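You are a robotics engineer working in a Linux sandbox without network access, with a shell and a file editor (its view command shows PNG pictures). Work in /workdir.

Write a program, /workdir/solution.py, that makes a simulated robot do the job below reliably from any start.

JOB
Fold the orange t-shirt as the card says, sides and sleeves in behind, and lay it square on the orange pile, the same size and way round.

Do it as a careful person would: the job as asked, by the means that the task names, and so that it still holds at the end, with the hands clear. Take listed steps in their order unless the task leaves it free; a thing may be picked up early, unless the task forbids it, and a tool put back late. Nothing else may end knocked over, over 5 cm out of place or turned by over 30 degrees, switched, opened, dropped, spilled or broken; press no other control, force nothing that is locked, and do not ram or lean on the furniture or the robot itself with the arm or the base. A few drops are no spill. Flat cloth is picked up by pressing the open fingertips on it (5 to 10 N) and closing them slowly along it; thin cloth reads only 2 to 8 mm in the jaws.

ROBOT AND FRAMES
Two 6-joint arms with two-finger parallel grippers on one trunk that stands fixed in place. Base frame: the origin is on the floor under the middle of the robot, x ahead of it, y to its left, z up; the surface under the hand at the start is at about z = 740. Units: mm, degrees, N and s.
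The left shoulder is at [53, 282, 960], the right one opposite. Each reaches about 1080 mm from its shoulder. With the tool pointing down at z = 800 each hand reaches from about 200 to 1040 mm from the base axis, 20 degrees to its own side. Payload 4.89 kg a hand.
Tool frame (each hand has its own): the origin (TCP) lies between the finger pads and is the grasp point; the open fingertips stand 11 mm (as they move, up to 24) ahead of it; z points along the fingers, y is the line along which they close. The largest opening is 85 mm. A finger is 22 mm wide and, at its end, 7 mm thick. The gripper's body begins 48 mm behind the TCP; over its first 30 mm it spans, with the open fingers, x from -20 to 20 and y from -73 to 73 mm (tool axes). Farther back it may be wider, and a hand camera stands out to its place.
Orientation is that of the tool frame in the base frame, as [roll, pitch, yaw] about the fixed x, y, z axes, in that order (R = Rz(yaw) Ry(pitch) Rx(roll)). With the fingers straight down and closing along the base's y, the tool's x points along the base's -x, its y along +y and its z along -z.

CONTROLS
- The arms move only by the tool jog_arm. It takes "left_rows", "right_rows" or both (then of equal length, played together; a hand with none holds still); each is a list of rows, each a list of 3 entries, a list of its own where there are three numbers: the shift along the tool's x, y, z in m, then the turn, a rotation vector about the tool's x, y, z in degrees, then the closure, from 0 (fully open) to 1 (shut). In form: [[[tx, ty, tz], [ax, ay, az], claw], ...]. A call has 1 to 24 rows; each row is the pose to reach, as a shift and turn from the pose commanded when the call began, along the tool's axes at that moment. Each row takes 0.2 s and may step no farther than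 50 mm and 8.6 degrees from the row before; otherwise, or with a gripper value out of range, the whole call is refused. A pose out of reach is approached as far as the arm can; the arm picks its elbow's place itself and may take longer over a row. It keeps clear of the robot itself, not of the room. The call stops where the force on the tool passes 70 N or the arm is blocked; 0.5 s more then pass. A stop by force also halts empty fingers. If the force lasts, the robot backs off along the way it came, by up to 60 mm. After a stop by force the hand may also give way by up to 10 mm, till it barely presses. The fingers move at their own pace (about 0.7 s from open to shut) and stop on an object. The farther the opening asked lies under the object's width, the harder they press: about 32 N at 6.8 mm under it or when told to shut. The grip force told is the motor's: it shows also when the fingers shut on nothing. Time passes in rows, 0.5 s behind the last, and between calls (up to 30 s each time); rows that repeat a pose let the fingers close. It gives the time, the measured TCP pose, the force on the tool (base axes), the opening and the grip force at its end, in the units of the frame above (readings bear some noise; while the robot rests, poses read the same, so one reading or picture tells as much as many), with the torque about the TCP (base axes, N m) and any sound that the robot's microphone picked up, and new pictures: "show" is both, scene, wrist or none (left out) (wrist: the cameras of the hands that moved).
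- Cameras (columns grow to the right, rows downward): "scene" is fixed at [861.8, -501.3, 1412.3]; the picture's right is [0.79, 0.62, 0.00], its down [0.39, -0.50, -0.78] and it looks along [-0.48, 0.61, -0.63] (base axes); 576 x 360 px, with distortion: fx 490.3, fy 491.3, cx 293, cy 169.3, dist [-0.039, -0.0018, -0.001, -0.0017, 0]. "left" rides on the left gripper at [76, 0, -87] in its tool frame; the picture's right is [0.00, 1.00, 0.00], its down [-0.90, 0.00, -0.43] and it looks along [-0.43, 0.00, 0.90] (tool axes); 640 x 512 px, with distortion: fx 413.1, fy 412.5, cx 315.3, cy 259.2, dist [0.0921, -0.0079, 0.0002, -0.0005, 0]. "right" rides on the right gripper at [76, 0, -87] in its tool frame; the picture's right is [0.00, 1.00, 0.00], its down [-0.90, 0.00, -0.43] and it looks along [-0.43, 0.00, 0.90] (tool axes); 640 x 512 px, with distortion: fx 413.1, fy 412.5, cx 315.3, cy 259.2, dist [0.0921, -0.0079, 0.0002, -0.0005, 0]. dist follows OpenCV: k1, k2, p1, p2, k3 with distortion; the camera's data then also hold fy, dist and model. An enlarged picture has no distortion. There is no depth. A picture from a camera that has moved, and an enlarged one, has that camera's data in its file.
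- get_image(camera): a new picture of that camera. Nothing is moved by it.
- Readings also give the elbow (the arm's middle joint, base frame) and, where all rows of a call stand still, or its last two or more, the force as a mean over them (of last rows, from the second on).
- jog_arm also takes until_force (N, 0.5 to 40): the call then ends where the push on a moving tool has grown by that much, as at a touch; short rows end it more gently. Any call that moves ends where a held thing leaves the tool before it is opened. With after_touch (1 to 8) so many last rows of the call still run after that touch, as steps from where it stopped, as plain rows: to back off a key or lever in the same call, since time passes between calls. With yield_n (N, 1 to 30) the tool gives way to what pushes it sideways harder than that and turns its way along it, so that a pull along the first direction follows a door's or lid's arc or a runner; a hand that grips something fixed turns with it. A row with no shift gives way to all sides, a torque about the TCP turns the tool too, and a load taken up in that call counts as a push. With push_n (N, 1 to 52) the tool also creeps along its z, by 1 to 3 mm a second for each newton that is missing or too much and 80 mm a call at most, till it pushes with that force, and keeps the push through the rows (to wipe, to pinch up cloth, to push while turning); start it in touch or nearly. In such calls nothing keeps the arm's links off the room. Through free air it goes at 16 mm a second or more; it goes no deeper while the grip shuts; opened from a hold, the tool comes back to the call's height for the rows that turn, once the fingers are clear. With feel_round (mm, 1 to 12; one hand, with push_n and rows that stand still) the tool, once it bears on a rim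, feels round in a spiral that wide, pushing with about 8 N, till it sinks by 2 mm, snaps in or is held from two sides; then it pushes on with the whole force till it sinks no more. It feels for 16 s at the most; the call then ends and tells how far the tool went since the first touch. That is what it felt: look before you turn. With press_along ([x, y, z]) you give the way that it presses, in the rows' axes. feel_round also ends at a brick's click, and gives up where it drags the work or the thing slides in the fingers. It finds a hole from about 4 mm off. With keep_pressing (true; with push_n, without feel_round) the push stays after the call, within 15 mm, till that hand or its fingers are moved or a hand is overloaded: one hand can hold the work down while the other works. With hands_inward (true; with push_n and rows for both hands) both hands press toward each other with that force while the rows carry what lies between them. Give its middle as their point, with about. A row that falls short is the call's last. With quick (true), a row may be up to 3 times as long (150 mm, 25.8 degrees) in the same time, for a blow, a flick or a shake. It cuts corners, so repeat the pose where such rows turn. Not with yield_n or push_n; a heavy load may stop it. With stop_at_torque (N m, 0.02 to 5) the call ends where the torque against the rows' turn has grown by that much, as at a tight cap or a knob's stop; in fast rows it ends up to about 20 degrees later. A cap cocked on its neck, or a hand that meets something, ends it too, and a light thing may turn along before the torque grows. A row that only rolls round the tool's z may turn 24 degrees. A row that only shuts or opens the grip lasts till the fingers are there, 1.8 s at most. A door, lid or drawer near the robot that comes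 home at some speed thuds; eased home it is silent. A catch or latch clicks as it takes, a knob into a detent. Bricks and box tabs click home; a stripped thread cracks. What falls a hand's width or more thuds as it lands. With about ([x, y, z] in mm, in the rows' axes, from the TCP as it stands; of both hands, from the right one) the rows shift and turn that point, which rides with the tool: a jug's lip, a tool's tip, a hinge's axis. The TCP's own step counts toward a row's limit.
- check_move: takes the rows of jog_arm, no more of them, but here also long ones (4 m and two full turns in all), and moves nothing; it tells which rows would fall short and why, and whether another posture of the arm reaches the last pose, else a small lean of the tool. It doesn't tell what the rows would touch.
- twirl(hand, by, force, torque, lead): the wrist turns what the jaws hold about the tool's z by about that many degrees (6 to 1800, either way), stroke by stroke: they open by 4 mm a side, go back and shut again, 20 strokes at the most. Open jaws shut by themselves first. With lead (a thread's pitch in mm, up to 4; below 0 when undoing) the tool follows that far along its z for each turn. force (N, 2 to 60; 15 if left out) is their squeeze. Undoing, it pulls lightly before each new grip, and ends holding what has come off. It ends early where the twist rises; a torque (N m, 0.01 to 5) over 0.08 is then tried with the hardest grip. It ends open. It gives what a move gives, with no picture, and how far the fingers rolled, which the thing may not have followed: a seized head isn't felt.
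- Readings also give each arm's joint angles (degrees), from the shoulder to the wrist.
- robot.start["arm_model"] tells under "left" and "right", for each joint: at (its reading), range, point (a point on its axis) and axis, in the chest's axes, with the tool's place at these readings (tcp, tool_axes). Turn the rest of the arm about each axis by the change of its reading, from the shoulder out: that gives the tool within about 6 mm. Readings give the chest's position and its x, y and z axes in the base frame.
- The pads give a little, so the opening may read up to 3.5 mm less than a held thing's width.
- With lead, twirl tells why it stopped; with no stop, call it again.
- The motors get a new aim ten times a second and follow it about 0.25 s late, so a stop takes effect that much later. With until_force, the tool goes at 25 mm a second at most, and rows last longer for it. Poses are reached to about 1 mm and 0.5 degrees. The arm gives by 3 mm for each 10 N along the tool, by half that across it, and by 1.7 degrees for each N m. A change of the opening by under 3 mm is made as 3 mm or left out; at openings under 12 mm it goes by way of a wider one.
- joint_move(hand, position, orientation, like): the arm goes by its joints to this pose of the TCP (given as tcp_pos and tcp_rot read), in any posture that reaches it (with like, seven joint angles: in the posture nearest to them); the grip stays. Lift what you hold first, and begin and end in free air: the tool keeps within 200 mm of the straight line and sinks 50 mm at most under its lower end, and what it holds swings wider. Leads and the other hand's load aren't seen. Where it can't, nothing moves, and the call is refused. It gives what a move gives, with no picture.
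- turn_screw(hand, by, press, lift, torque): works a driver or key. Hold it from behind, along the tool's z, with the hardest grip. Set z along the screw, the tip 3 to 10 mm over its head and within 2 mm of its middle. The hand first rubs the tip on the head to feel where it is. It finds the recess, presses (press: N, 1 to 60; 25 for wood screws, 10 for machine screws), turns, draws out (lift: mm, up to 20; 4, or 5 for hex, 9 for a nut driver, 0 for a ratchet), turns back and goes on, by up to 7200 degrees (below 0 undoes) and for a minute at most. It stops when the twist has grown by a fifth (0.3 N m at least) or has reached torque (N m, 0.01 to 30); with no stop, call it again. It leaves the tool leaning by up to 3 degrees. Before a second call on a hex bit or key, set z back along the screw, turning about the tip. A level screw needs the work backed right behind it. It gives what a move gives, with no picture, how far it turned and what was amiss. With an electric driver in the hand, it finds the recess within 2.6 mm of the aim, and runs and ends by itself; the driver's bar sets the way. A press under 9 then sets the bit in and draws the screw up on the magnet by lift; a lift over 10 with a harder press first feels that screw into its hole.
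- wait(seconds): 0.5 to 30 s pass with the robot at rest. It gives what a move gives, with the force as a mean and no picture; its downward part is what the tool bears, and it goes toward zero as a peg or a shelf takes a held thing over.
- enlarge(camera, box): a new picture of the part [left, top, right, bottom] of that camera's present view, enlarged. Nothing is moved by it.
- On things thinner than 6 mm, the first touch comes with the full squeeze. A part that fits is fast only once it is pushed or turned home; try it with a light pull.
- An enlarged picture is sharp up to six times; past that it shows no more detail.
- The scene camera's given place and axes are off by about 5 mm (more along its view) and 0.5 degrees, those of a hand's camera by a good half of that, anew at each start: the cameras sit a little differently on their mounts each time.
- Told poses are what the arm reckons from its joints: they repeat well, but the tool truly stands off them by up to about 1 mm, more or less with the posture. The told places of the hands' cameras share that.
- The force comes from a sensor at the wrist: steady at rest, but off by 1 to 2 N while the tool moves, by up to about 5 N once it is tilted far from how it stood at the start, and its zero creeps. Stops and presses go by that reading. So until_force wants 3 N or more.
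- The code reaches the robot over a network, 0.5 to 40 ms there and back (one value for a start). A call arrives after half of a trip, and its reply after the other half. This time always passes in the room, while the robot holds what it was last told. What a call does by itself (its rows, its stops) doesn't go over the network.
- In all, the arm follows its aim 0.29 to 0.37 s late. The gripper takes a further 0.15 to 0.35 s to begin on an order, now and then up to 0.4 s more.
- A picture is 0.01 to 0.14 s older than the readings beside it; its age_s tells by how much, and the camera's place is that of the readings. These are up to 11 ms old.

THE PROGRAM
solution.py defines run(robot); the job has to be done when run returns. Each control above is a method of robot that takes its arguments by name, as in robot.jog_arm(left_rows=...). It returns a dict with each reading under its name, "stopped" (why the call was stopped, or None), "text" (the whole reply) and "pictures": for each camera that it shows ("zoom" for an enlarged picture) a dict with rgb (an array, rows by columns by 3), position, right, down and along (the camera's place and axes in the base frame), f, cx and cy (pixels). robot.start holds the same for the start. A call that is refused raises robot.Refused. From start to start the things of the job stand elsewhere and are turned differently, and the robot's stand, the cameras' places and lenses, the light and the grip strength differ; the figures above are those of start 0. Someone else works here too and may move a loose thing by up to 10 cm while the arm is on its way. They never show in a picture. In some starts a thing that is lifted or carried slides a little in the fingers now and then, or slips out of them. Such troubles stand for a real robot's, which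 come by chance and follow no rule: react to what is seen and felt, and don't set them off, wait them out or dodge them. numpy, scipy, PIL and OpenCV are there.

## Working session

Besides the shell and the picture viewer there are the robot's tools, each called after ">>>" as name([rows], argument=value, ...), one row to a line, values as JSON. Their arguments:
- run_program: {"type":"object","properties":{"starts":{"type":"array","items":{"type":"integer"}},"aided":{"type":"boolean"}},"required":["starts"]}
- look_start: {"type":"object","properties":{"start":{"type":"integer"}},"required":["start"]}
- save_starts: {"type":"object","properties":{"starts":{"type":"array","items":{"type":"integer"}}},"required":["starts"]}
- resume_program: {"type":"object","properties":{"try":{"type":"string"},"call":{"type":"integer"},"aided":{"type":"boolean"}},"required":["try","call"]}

Start 0 reads:
time_s: 0.0
left_tcp_pos: [554.0, 261.9, 1025.2]
left_tcp_rot: [-180.0, 0.0, 180.0]
left_wrist_force: [0.0, 0.0, 0.0]
left_ft_torque: [0.0, 0.0, 0.0]
left_opening: 85.3
left_grasp_force: 0.0
left_joint angles: [2.8, 3.6, 0.0, 103.7, 107.4, 90.0, 2.8]
left_elbow: [86.0, 411.9, 1384.1]
right_tcp_pos: [553.9, -328.9, 995.0]
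right_tcp_rot: [-180.0, 0.0, -179.9]
right_wrist_force: [0.0, 0.0, 0.0]
right_ft_torque: [0.0, 0.0, 0.0]
right_opening: 85.3
right_grasp_force: 0.0
right_joint angles: [-5.0, 2.8, 0.0, 109.3, 112.1, 90.0, -5.1]
right_elbow: [80.9, -415.1, 1384.3]
chest position: [0.1, 0.1, 960.1]
chest axes: [[1.0, -0.0002, 0.0], [0.0002, 1.0, 0.0], [0.0, 0.0, 1.0]]
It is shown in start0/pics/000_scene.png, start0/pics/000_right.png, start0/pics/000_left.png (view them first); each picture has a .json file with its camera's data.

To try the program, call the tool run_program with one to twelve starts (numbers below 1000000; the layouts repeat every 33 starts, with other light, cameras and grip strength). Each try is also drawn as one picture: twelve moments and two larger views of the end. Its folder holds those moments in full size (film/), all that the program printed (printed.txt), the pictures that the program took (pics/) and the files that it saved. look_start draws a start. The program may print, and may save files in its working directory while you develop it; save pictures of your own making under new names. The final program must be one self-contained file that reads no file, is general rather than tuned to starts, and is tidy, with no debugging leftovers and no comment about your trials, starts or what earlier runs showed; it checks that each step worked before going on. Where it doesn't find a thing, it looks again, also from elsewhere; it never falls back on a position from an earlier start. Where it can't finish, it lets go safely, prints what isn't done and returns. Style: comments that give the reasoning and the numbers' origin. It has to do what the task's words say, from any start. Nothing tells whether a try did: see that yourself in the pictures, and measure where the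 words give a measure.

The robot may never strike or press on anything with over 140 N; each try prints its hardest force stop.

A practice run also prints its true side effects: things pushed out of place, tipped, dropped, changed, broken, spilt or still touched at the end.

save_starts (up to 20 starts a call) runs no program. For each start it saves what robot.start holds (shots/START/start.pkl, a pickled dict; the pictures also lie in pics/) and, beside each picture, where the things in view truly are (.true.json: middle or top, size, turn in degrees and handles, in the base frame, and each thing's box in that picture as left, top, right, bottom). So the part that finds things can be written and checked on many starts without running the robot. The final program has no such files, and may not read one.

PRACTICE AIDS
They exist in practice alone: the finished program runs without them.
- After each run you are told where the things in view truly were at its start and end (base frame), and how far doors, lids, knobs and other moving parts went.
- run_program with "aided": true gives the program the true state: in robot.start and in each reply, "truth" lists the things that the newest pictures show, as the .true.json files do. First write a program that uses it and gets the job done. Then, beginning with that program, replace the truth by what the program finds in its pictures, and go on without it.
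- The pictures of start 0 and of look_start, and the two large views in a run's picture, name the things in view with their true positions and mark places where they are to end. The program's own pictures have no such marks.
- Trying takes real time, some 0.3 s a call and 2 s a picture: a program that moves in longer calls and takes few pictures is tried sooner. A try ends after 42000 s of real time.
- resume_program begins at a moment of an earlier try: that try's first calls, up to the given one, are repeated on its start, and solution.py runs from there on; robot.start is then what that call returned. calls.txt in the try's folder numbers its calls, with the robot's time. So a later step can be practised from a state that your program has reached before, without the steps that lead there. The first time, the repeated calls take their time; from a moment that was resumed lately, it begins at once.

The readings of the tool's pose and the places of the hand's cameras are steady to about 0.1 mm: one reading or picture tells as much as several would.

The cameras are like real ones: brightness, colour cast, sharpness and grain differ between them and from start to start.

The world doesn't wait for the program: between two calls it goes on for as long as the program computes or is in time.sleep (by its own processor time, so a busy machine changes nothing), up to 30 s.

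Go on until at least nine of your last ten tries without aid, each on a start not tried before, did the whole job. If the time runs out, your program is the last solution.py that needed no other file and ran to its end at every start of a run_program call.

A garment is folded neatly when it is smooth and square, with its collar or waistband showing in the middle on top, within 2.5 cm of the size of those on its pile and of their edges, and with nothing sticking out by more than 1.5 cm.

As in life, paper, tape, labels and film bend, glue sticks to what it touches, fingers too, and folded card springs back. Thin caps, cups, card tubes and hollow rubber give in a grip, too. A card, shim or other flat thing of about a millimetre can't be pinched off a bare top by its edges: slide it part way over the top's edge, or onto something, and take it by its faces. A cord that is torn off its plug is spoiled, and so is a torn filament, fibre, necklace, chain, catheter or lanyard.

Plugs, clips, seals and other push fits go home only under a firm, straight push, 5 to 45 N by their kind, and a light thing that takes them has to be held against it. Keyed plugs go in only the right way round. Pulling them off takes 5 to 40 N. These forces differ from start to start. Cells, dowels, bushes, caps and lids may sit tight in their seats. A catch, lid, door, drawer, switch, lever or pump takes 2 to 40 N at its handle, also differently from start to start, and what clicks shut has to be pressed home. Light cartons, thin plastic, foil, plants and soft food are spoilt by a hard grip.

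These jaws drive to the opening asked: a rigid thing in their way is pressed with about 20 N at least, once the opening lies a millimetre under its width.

```bash
cd /workdir; ls -laR . | head -50; for f in start0/pics/*.json; do echo $f; cat $f; echo; done; nproc; free -g; python3 -c "import cv2, numpy, scipy; print(cv2.__version__, numpy.__version__, scipy.__version__)"
```

```text
.:
total 16
drwxr-xr-x  4 agent agent 4096 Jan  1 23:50 .
drwxr-xr-x 22 root  root  4096 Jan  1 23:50 ..
drwxr-xr-x  2 agent agent 4096 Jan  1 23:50 pics
drwxr-xr-x  3 agent agent 4096 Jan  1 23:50 start0

./pics:
total 8
drwxr-xr-x 2 agent agent 4096 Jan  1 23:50 .
drwxr-xr-x 4 agent agent 4096 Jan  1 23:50 ..

./start0:
total 12
drwxr-xr-x 3 agent agent 4096 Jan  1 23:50 .
drwxr-xr-x 4 agent agent 4096 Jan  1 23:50 ..
drwxr-xr-x 2 agent agent 4096 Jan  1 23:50 pics

./start0/pics:
total 1156
drwxr-xr-x 2 agent agent   4096 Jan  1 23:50 .
drwxr-xr-x 3 agent agent   4096 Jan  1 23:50 ..
-rw-r--r-- 1 agent agent    269 Jan  1  1970 000_left.json
-rw-r--r-- 1 agent agent 415454 Jan  1  1970 000_left.png
-rw-r--r-- 1 agent agent    275 Jan  1  1970 000_right.json
-rw-r--r-- 1 agent agent 441740 Jan  1  1970 000_right.png
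-rw-r--r-- 1 agent agent    275 Jan  1  1970 000_scene.json
-rw-r--r-- 1 agent agent 301458 Jan  1  1970 000_scene.png
start0/pics/000_left.json
{"position": [477.9, 262.0, 1111.4], "right": [0.0006, 1.0, -0.0022], "down": [0.9029, 0.0005, 0.43], "along": [0.43, -0.0022, -0.9029], "f": 413.1, "cx": 315.3, "cy": 259.2, "fy": 412.5, "dist": [0.0921, -0.0079, 0.0002, -0.0005, 0], "model": "radial", "age_s": 0.107}
start0/pics/000_right.json
{"position": [478.2, -328.7, 1082.4], "right": [-0.0008, 1.0, -0.0017], "down": [0.9031, 0.0015, 0.4295], "along": [0.4295, -0.0011, -0.9031], "f": 413.1, "cx": 315.3, "cy": 259.2, "fy": 412.5, "dist": [0.0921, -0.0079, 0.0002, -0.0005, 0], "model": "radial", "age_s": 0.102}
start0/pics/000_scene.json
{"position": [861.8, -501.3, 1412.3], "right": [0.7883, 0.6153, 0.0], "down": [0.3877, -0.4968, -0.7765], "along": [-0.4777, 0.6121, -0.6302], "f": 490.3, "cx": 293.0, "cy": 169.3, "fy": 491.3, "dist": [-0.039, -0.0018, -0.001, -0.0017, 0], "model": "radial", "age_s": 0.102}
2
               total        used        free      shared  buff/cache   available
Mem:               3           0           3           0           0           3
Swap:              0           0           0
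4.12.0 2.3.5 1.16.1
```

View /workdir/start0/pics/000_scene.png

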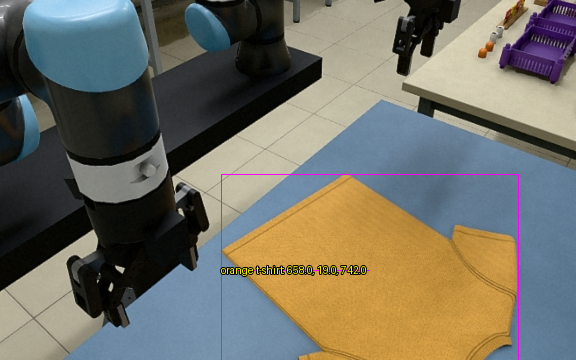

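View /workdir/start0/pics/000_right.png

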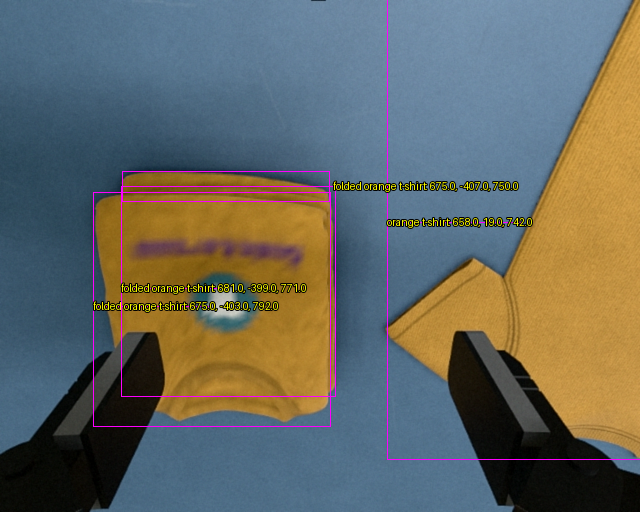

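View /workdir/start0/pics/000_left.png

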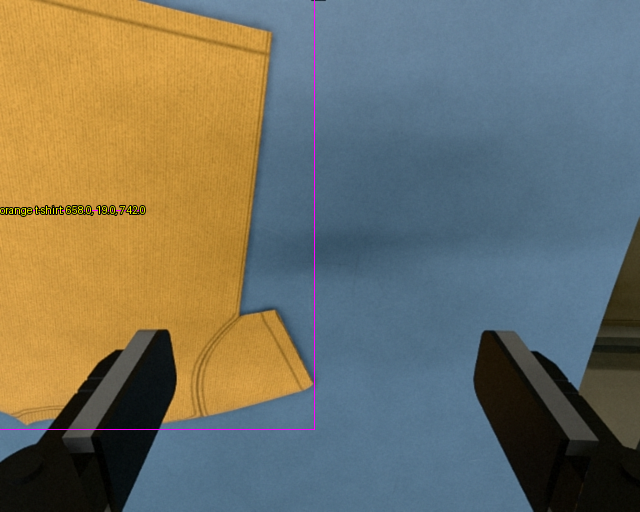

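>>> save_starts(starts=[0,1,2,3,4,5,6,7,8,9,10,11,12,13,14,15,16,17,18,19])

```text
shots/0: start.pkl, pics/000_scene.true.json, pics/000_right.true.json, pics/000_left.true.json
shots/1: start.pkl, pics/000_scene.true.json, pics/000_right.true.json, pics/000_left.true.json
shots/2: start.pkl, pics/000_scene.true.json, pics/000_right.true.json, pics/000_left.true.json
shots/3: start.pkl, pics/000_scene.true.json, pics/000_right.true.json, pics/000_left.true.json
shots/4: start.pkl, pics/000_scene.true.json, pics/000_right.true.json, pics/000_left.true.json
shots/5: start.pkl, pics/000_scene.true.json, pics/000_right.true.json, pics/000_left.true.json
shots/6: start.pkl, pics/000_scene.true.json, pics/000_right.true.json, pics/000_left.true.json
shots/7: start.pkl, pics/000_scene.true.json, pics/000_right.true.json, pics/000_left.true.json
shots/8: start.pkl, pics/000_scene.true.json, pics/000_right.true.json, pics/000_left.true.json
shots/9: start.pkl, pics/000_scene.true.json, pics/000_right.true.json, pics/000_left.true.json
shots/10: start.pkl, pics/000_scene.true.json, pics/000_right.true.json, pics/000_left.true.json
shots/11: start.pkl, pics/000_scene.true.json, pics/000_right.true.json, pics/000_left.true.json
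shots/12: start.pkl, pics/000_scene.true.json, pics/000_right.true.json, pics/000_left.true.json
shots/13: start.pkl, pics/000_scene.true.json, pics/000_right.true.json, pics/000_left.true.json
shots/14: start.pkl, pics/000_scene.true.json, pics/000_right.true.json, pics/000_left.true.json
shots/15: start.pkl, pics/000_scene.true.json, pics/000_right.true.json, pics/000_left.true.json
shots/16: start.pkl, pics/000_scene.true.json, pics/000_right.true.json, pics/000_left.true.json
shots/17: start.pkl, pics/000_scene.true.json, pics/000_right.true.json, pics/000_left.true.json
shots/18: start.pkl, pics/000_scene.true.json, pics/000_right.true.json, pics/000_left.true.json
shots/19: start.pkl, pics/000_scene.true.json, pics/000_right.true.json, pics/000_left.true.json
```

>>> look_start(start=1)

```text
time_s: 0.0
left_tcp_pos: [578.2, 240.0, 1037.5]
left_tcp_rot: [-180.0, 0.0, 180.0]
left_wrist_force: [0.0, 0.0, 0.0]
left_ft_torque: [0.0, 0.0, 0.0]
left_opening: 85.1
left_grasp_force: 0.0
left_joint angles: [5.0, 7.2, 0.0, 97.9, 105.1, 90.0, 5.0]
left_elbow: [113.0, 408.0, 1381.9]
right_tcp_pos: [623.1, -332.2, 985.2]
right_tcp_rot: [-179.9, 0.0, 179.9]
right_wrist_force: [0.0, 0.0, 0.0]
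right_ft_torque: [0.0, 0.0, 0.0]
right_opening: 85.1
right_grasp_force: 0.2
right_joint angles: [-4.7, 12.4, 0.0, 99.8, 112.2, 90.1, -4.7]
right_elbow: [151.1, -421.0, 1374.9]
chest position: [-0.2, -0.1, 959.8]
chest axes: [[1.0, -0.0002, 0.0], [0.0002, 1.0, 0.0], [0.0, 0.0, 1.0]]
pictures: runs/002_start1/pics/000_scene.png, runs/002_start1/pics/000_right.png, runs/002_start1/pics/000_left.png
```

>>> save_starts(starts=[20,21,22,23,24,25,26,27,28,29,30,31,32])

```text
shots/20: start.pkl, pics/000_scene.true.json, pics/000_right.true.json, pics/000_left.true.json
shots/21: start.pkl, pics/000_scene.true.json, pics/000_right.true.json, pics/000_left.true.json
shots/22: start.pkl, pics/000_scene.true.json, pics/000_right.true.json, pics/000_left.true.json
shots/23: start.pkl, pics/000_scene.true.json, pics/000_right.true.json, pics/000_left.true.json
shots/24: start.pkl, pics/000_scene.true.json, pics/000_right.true.json, pics/000_left.true.json
shots/25: start.pkl, pics/000_scene.true.json, pics/000_right.true.json, pics/000_left.true.json
shots/26: start.pkl, pics/000_scene.true.json, pics/000_right.true.json, pics/000_left.true.json
shots/27: start.pkl, pics/000_scene.true.json, pics/000_right.true.json, pics/000_left.true.json
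shots/28: start.pkl, pics/000_scene.true.json, pics/000_right.true.json, pics/000_left.true.json
shots/29: start.pkl, pics/000_scene.true.json, pics/000_right.true.json, pics/000_left.true.json
shots/30: start.pkl, pics/000_scene.true.json, pics/000_right.true.json, pics/000_left.true.json
shots/31: start.pkl, pics/000_scene.true.json, pics/000_right.true.json, pics/000_left.true.json
shots/32: start.pkl, pics/000_scene.true.json, pics/000_right.true.json, pics/000_left.true.json
```

```bash
cd /workdir; ls shots/0 shots/0/pics; for f in shots/0/pics/*.true.json; do echo $f; cat $f; echo; done; python3 -c "
import pickle
s=pickle.load(open('shots/0/start.pkl','rb'))
for k,v in s.items():
    if k=='pictures':
        for c,p in v.items(): print(c,{a:(b if a!='rgb' else b.shape) for a,b in p.items()})
    else: print(k,repr(v))
"
```

```text
shots/0:
pics
start.pkl

shots/0/pics:
000_left.json
000_left.png
000_left.true.json
000_right.json
000_right.png
000_right.true.json
000_scene.json
000_scene.png
000_scene.true.json
shots/0/pics/000_left.true.json
{"time_s": 0.0, "things": [{"name": "orange t-shirt", "centre": [658.0, 19.0, 742.0], "corners": [[817.0, 246.0, 743.0], [461.0, 225.0, 742.0], [400.0, -103.0, 742.0], [725.0, -250.0, 743.0]], "top_z": 748.0, "own_corners": [[400.0, -103.0, 742.0], [461.0, 225.0, 742.0], [817.0, 246.0, 743.0], [725.0, -250.0, 743.0]], "lies_open": 1.0, "neck": [857.0, -18.0, 742.0], "box": [-24, -12, 314, 429]}, {"name": "folded orange t-shirt", "centre": [675.0, -403.0, 792.0], "size": [189.0, 229.0, 21.0], "yaw": -92.0, "tilt": 0, "foot_top_z": [782.0, 802.0]}, {"name": "folded orange t-shirt", "centre": [681.0, -399.0, 771.0], "size": [189.0, 229.0, 21.0], "yaw": -91.0, "tilt": 0, "foot_top_z": [758.0, 783.0]}, {"name": "folded orange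 t-shirt", "centre": [675.0, -407.0, 750.0], "size": [189.0, 229.0, 21.0], "yaw": -94.0, "tilt": 0, "foot_top_z": [738.0, 762.0]}]}
shots/0/pics/000_right.true.json
{"time_s": 0.0, "things": [{"name": "orange t-shirt", "centre": [658.0, 19.0, 742.0], "corners": [[817.0, 246.0, 743.0], [461.0, 225.0, 742.0], [400.0, -103.0, 742.0], [725.0, -250.0, 743.0]], "top_z": 748.0, "own_corners": [[400.0, -103.0, 742.0], [461.0, 225.0, 742.0], [817.0, 246.0, 743.0], [725.0, -250.0, 743.0]], "lies_open": 1.0, "neck": [857.0, -18.0, 742.0], "box": [387, -12, 654, 459]}, {"name": "folded orange t-shirt", "centre": [675.0, -403.0, 792.0], "size": [189.0, 229.0, 21.0], "yaw": -92.0, "tilt": 0, "foot_top_z": [782.0, 802.0], "box": [93, 192, 330, 426]}, {"name": "folded orange t-shirt", "centre": [681.0, -399.0, 771.0], "size": [189.0, 229.0, 21.0], "yaw": -91.0, "tilt": 0, "foot_top_z": [758.0, 783.0], "box": [121, 186, 335, 396]}, {"name": "folded orange t-shirt", "centre": [675.0, -407.0, 750.0], "size": [189.0, 229.0, 21.0], "yaw": -94.0, "tilt": 0, "foot_top_z": [738.0, 762.0], "box": [122, 171, 329, 201]}]}
shots/0/pics/000_scene.true.json
{"time_s": 0.0, "things": [{"name": "orange t-shirt", "centre": [658.0, 19.0, 742.0], "corners": [[817.0, 246.0, 743.0], [461.0, 225.0, 742.0], [400.0, -103.0, 742.0], [725.0, -250.0, 743.0]], "top_z": 748.0, "own_corners": [[400.0, -103.0, 742.0], [461.0, 225.0, 742.0], [817.0, 246.0, 743.0], [725.0, -250.0, 743.0]], "lies_open": 1.0, "neck": [857.0, -18.0, 742.0], "box": [221, 174, 518, 364]}, {"name": "folded orange t-shirt", "centre": [675.0, -403.0, 792.0], "size": [189.0, 229.0, 21.0], "yaw": -92.0, "tilt": 0, "foot_top_z": [782.0, 802.0]}, {"name": "folded orange t-shirt", "centre": [681.0, -399.0, 771.0], "size": [189.0, 229.0, 21.0], "yaw":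 -91.0, "tilt": 0, "foot_top_z": [758.0, 783.0]}, {"name": "folded orange t-shirt", "centre": [675.0, -407.0, 750.0], "size": [189.0, 229.0, 21.0], "yaw": -94.0, "tilt": 0, "foot_top_z": [738.0, 762.0]}]}
stopped None
text 'time_s: 0.0\nleft_tcp_pos: [554.0, 261.9, 1025.2]\nleft_tcp_rot: [-180.0, 0.0, 180.0]\nleft_wrist_force: [0.0, 0.0, 0.0]\nleft_ft_torque: [0.0, 0.0, 0.0]\nleft_opening: 85.3\nleft_grasp_force: 0.0\nleft_joint angles: [2.8, 3.6, 0.0, 103.7, 107.4, 90.0, 2.8]\nleft_elbow: [86.0, 411.9, 1384.1]\nright_tcp_pos: [553.9, -328.9, 995.0]\nright_tcp_rot: [-180.0, 0.0, -179.9]\nright_wrist_force: [0.0, 0.0, 0.0]\nright_ft_torque: [0.0, 0.0, 0.0]\nright_opening: 85.3\nright_grasp_force: 0.0\nright_joint angles: [-5.0, 2.8, 0.0, 109.3, 112.1, 90.0, -5.1]\nright_elbow: [80.9, -415.1, 1384.3]\nchest position: [0.1, 0.1, 960.1]\nchest axes: [[1.0, -0.0002, 0.0], [0.0002, 1.0, 0.0], [0.0, 0.0, 1.0]]'
time_s 0.0
left_tcp_pos [554.0, 261.9, 1025.2]
left_tcp_rot [-180.0, 0.0, 180.0]
left_wrist_force [0.0, 0.0, 0.0]
left_ft_torque [0.0, 0.0, 0.0]
left_opening 85.3
left_grasp_force 0.0
left_joint angles [2.8, 3.6, 0.0, 103.7, 107.4, 90.0, 2.8]
left_elbow [86.0, 411.9, 1384.1]
right_tcp_pos [553.9, -328.9, 995.0]
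right_tcp_rot [-180.0, 0.0, -179.9]
right_wrist_force [0.0, 0.0, 0.0]
right_ft_torque [0.0, 0.0, 0.0]
right_opening 85.3
right_grasp_force 0.0
right_joint angles [-5.0, 2.8, 0.0, 109.3, 112.1, 90.0, -5.1]
right_elbow [80.9, -415.1, 1384.3]
chest position [0.1, 0.1, 960.1]
chest axes [[1.0, -0.0002, 0.0], [0.0002, 1.0, 0.0], [0.0, 0.0, 1.0]]
scene {'position': array([ 861.8, -501.3, 1412.3]), 'right': array([0.7883, 0.6153, 0.    ]), 'down': array([ 0.3877, -0.4968, -0.7765]), 'along': array([-0.4777,  0.6121, -0.6302]), 'f': 490.3, 'cx': 293.0, 'cy': 169.3, 'fy': 491.3, 'dist': array([-0.039 , -0.0018, -0.001 , -0.0017,  0.    ]), 'model': 'radial', 'age_s': 0.102, 'rgb': (360, 576, 3)}
right {'position': array([ 478.2, -328.7, 1082.4]), 'right': array([-8.0e-04,  1.0e+00, -1.7e-03]), 'down': array([0.9031, 0.0015, 0.4295]), 'along': array([ 0.4295, -0.0011, -0.9031]), 'f': 413.1, 'cx': 315.3, 'cy': 259.2, 'fy': 412.5, 'dist': array([ 0.0921, -0.0079,  0.0002, -0.0005,  0.    ]), 'model': 'radial', 'age_s': 0.102, 'rgb': (512, 640, 3)}
left {'position': array([ 477.9,  262. , 1111.4]), 'right': array([ 6.0e-04,  1.0e+00, -2.2e-03]), 'down': array([9.029e-01, 5.000e-04, 4.300e-01]), 'along': array([ 0.43  , -0.0022, -0.9029]), 'f': 413.1, 'cx': 315.3, 'cy': 259.2, 'fy': 412.5, 'dist': array([ 0.0921, -0.0079,  0.0002, -0.0005,  0.    ]), 'model': 'radial', 'age_s': 0.107, 'rgb': (512, 640, 3)}
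arm_model {'left': {'at': [2.76, 3.61, 0.0, 103.74, 107.37, 89.99, 2.76], 'range': [[-170.0, 170.0], [-95.0, 112.0], [0.0, 0.0], [2.0, 164.0], [-66.0, 273.0], [-170.0, 170.0], [-175.0, 175.0]], 'point': [[60.0, 420.0, 0.0], [53.4, 282.2, 0.0], [53.4, 282.2, 0.0], [86.4, 411.7, 424.2], [460.1, 393.7, 307.2], [454.0, 266.8, 307.2], [553.9, 262.0, 207.3]], 'axis': [[0.0, 0.0, -1.0], [0.0482, 0.9988, 0.0], [0.0, 0.0, 0.0], [0.0482, 0.9988, 0.0], [-0.0482, -0.9988, 0.0], [0.9988, -0.0482, 0.0003], [-0.0003, 0.0002, 1.0]], 'slides': [False, False, False, False, False, False, False], 'tcp': [554.0, 262.0, 65.2], 'tool_axes': [[-1.0, 0.0001, -0.0003], [0.0001, 1.0, -0.0002], [0.0003, -0.0002, -1.0]]}, 'right': {'at': [-5.0, 2.83, 0.0, 109.27, 112.05, 89.99, -5.09], 'range': [[-170.0, 170.0], [-95.0, 112.0], [0.0, 0.0], [2.0, 164.0], [-66.0, 273.0], [-170.0, 170.0], [-175.0, 175.0]], 'point': [[60.0, -420.0, 0.0], [72.0, -282.5, 0.0], [72.0, -282.5, 0.0], [81.5, -414.9, 424.5], [443.3, -446.5, 277.0], [454.4, -320.0, 277.0], [553.9, -328.7, 177.0]], 'axis': [[0.0, 0.0, 1.0], [0.0872, 0.9962, 0.0], [0.0, 0.0, 0.0], [0.0872, 0.9962, 0.0], [-0.0872, -0.9962, 0.0], [-0.9962, 0.0872, 0.0007], [-0.0007, 0.0002, -1.0]], 'slides': [False, False, False, False, False, False, False], 'tcp': [553.8, -328.7, 34.9], 'tool_axes': [[-1.0, -0.0015, 0.0007], [-0.0015, 1.0, 0.0002], [-0.0007, 0.0002, -1.0]]}}
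```

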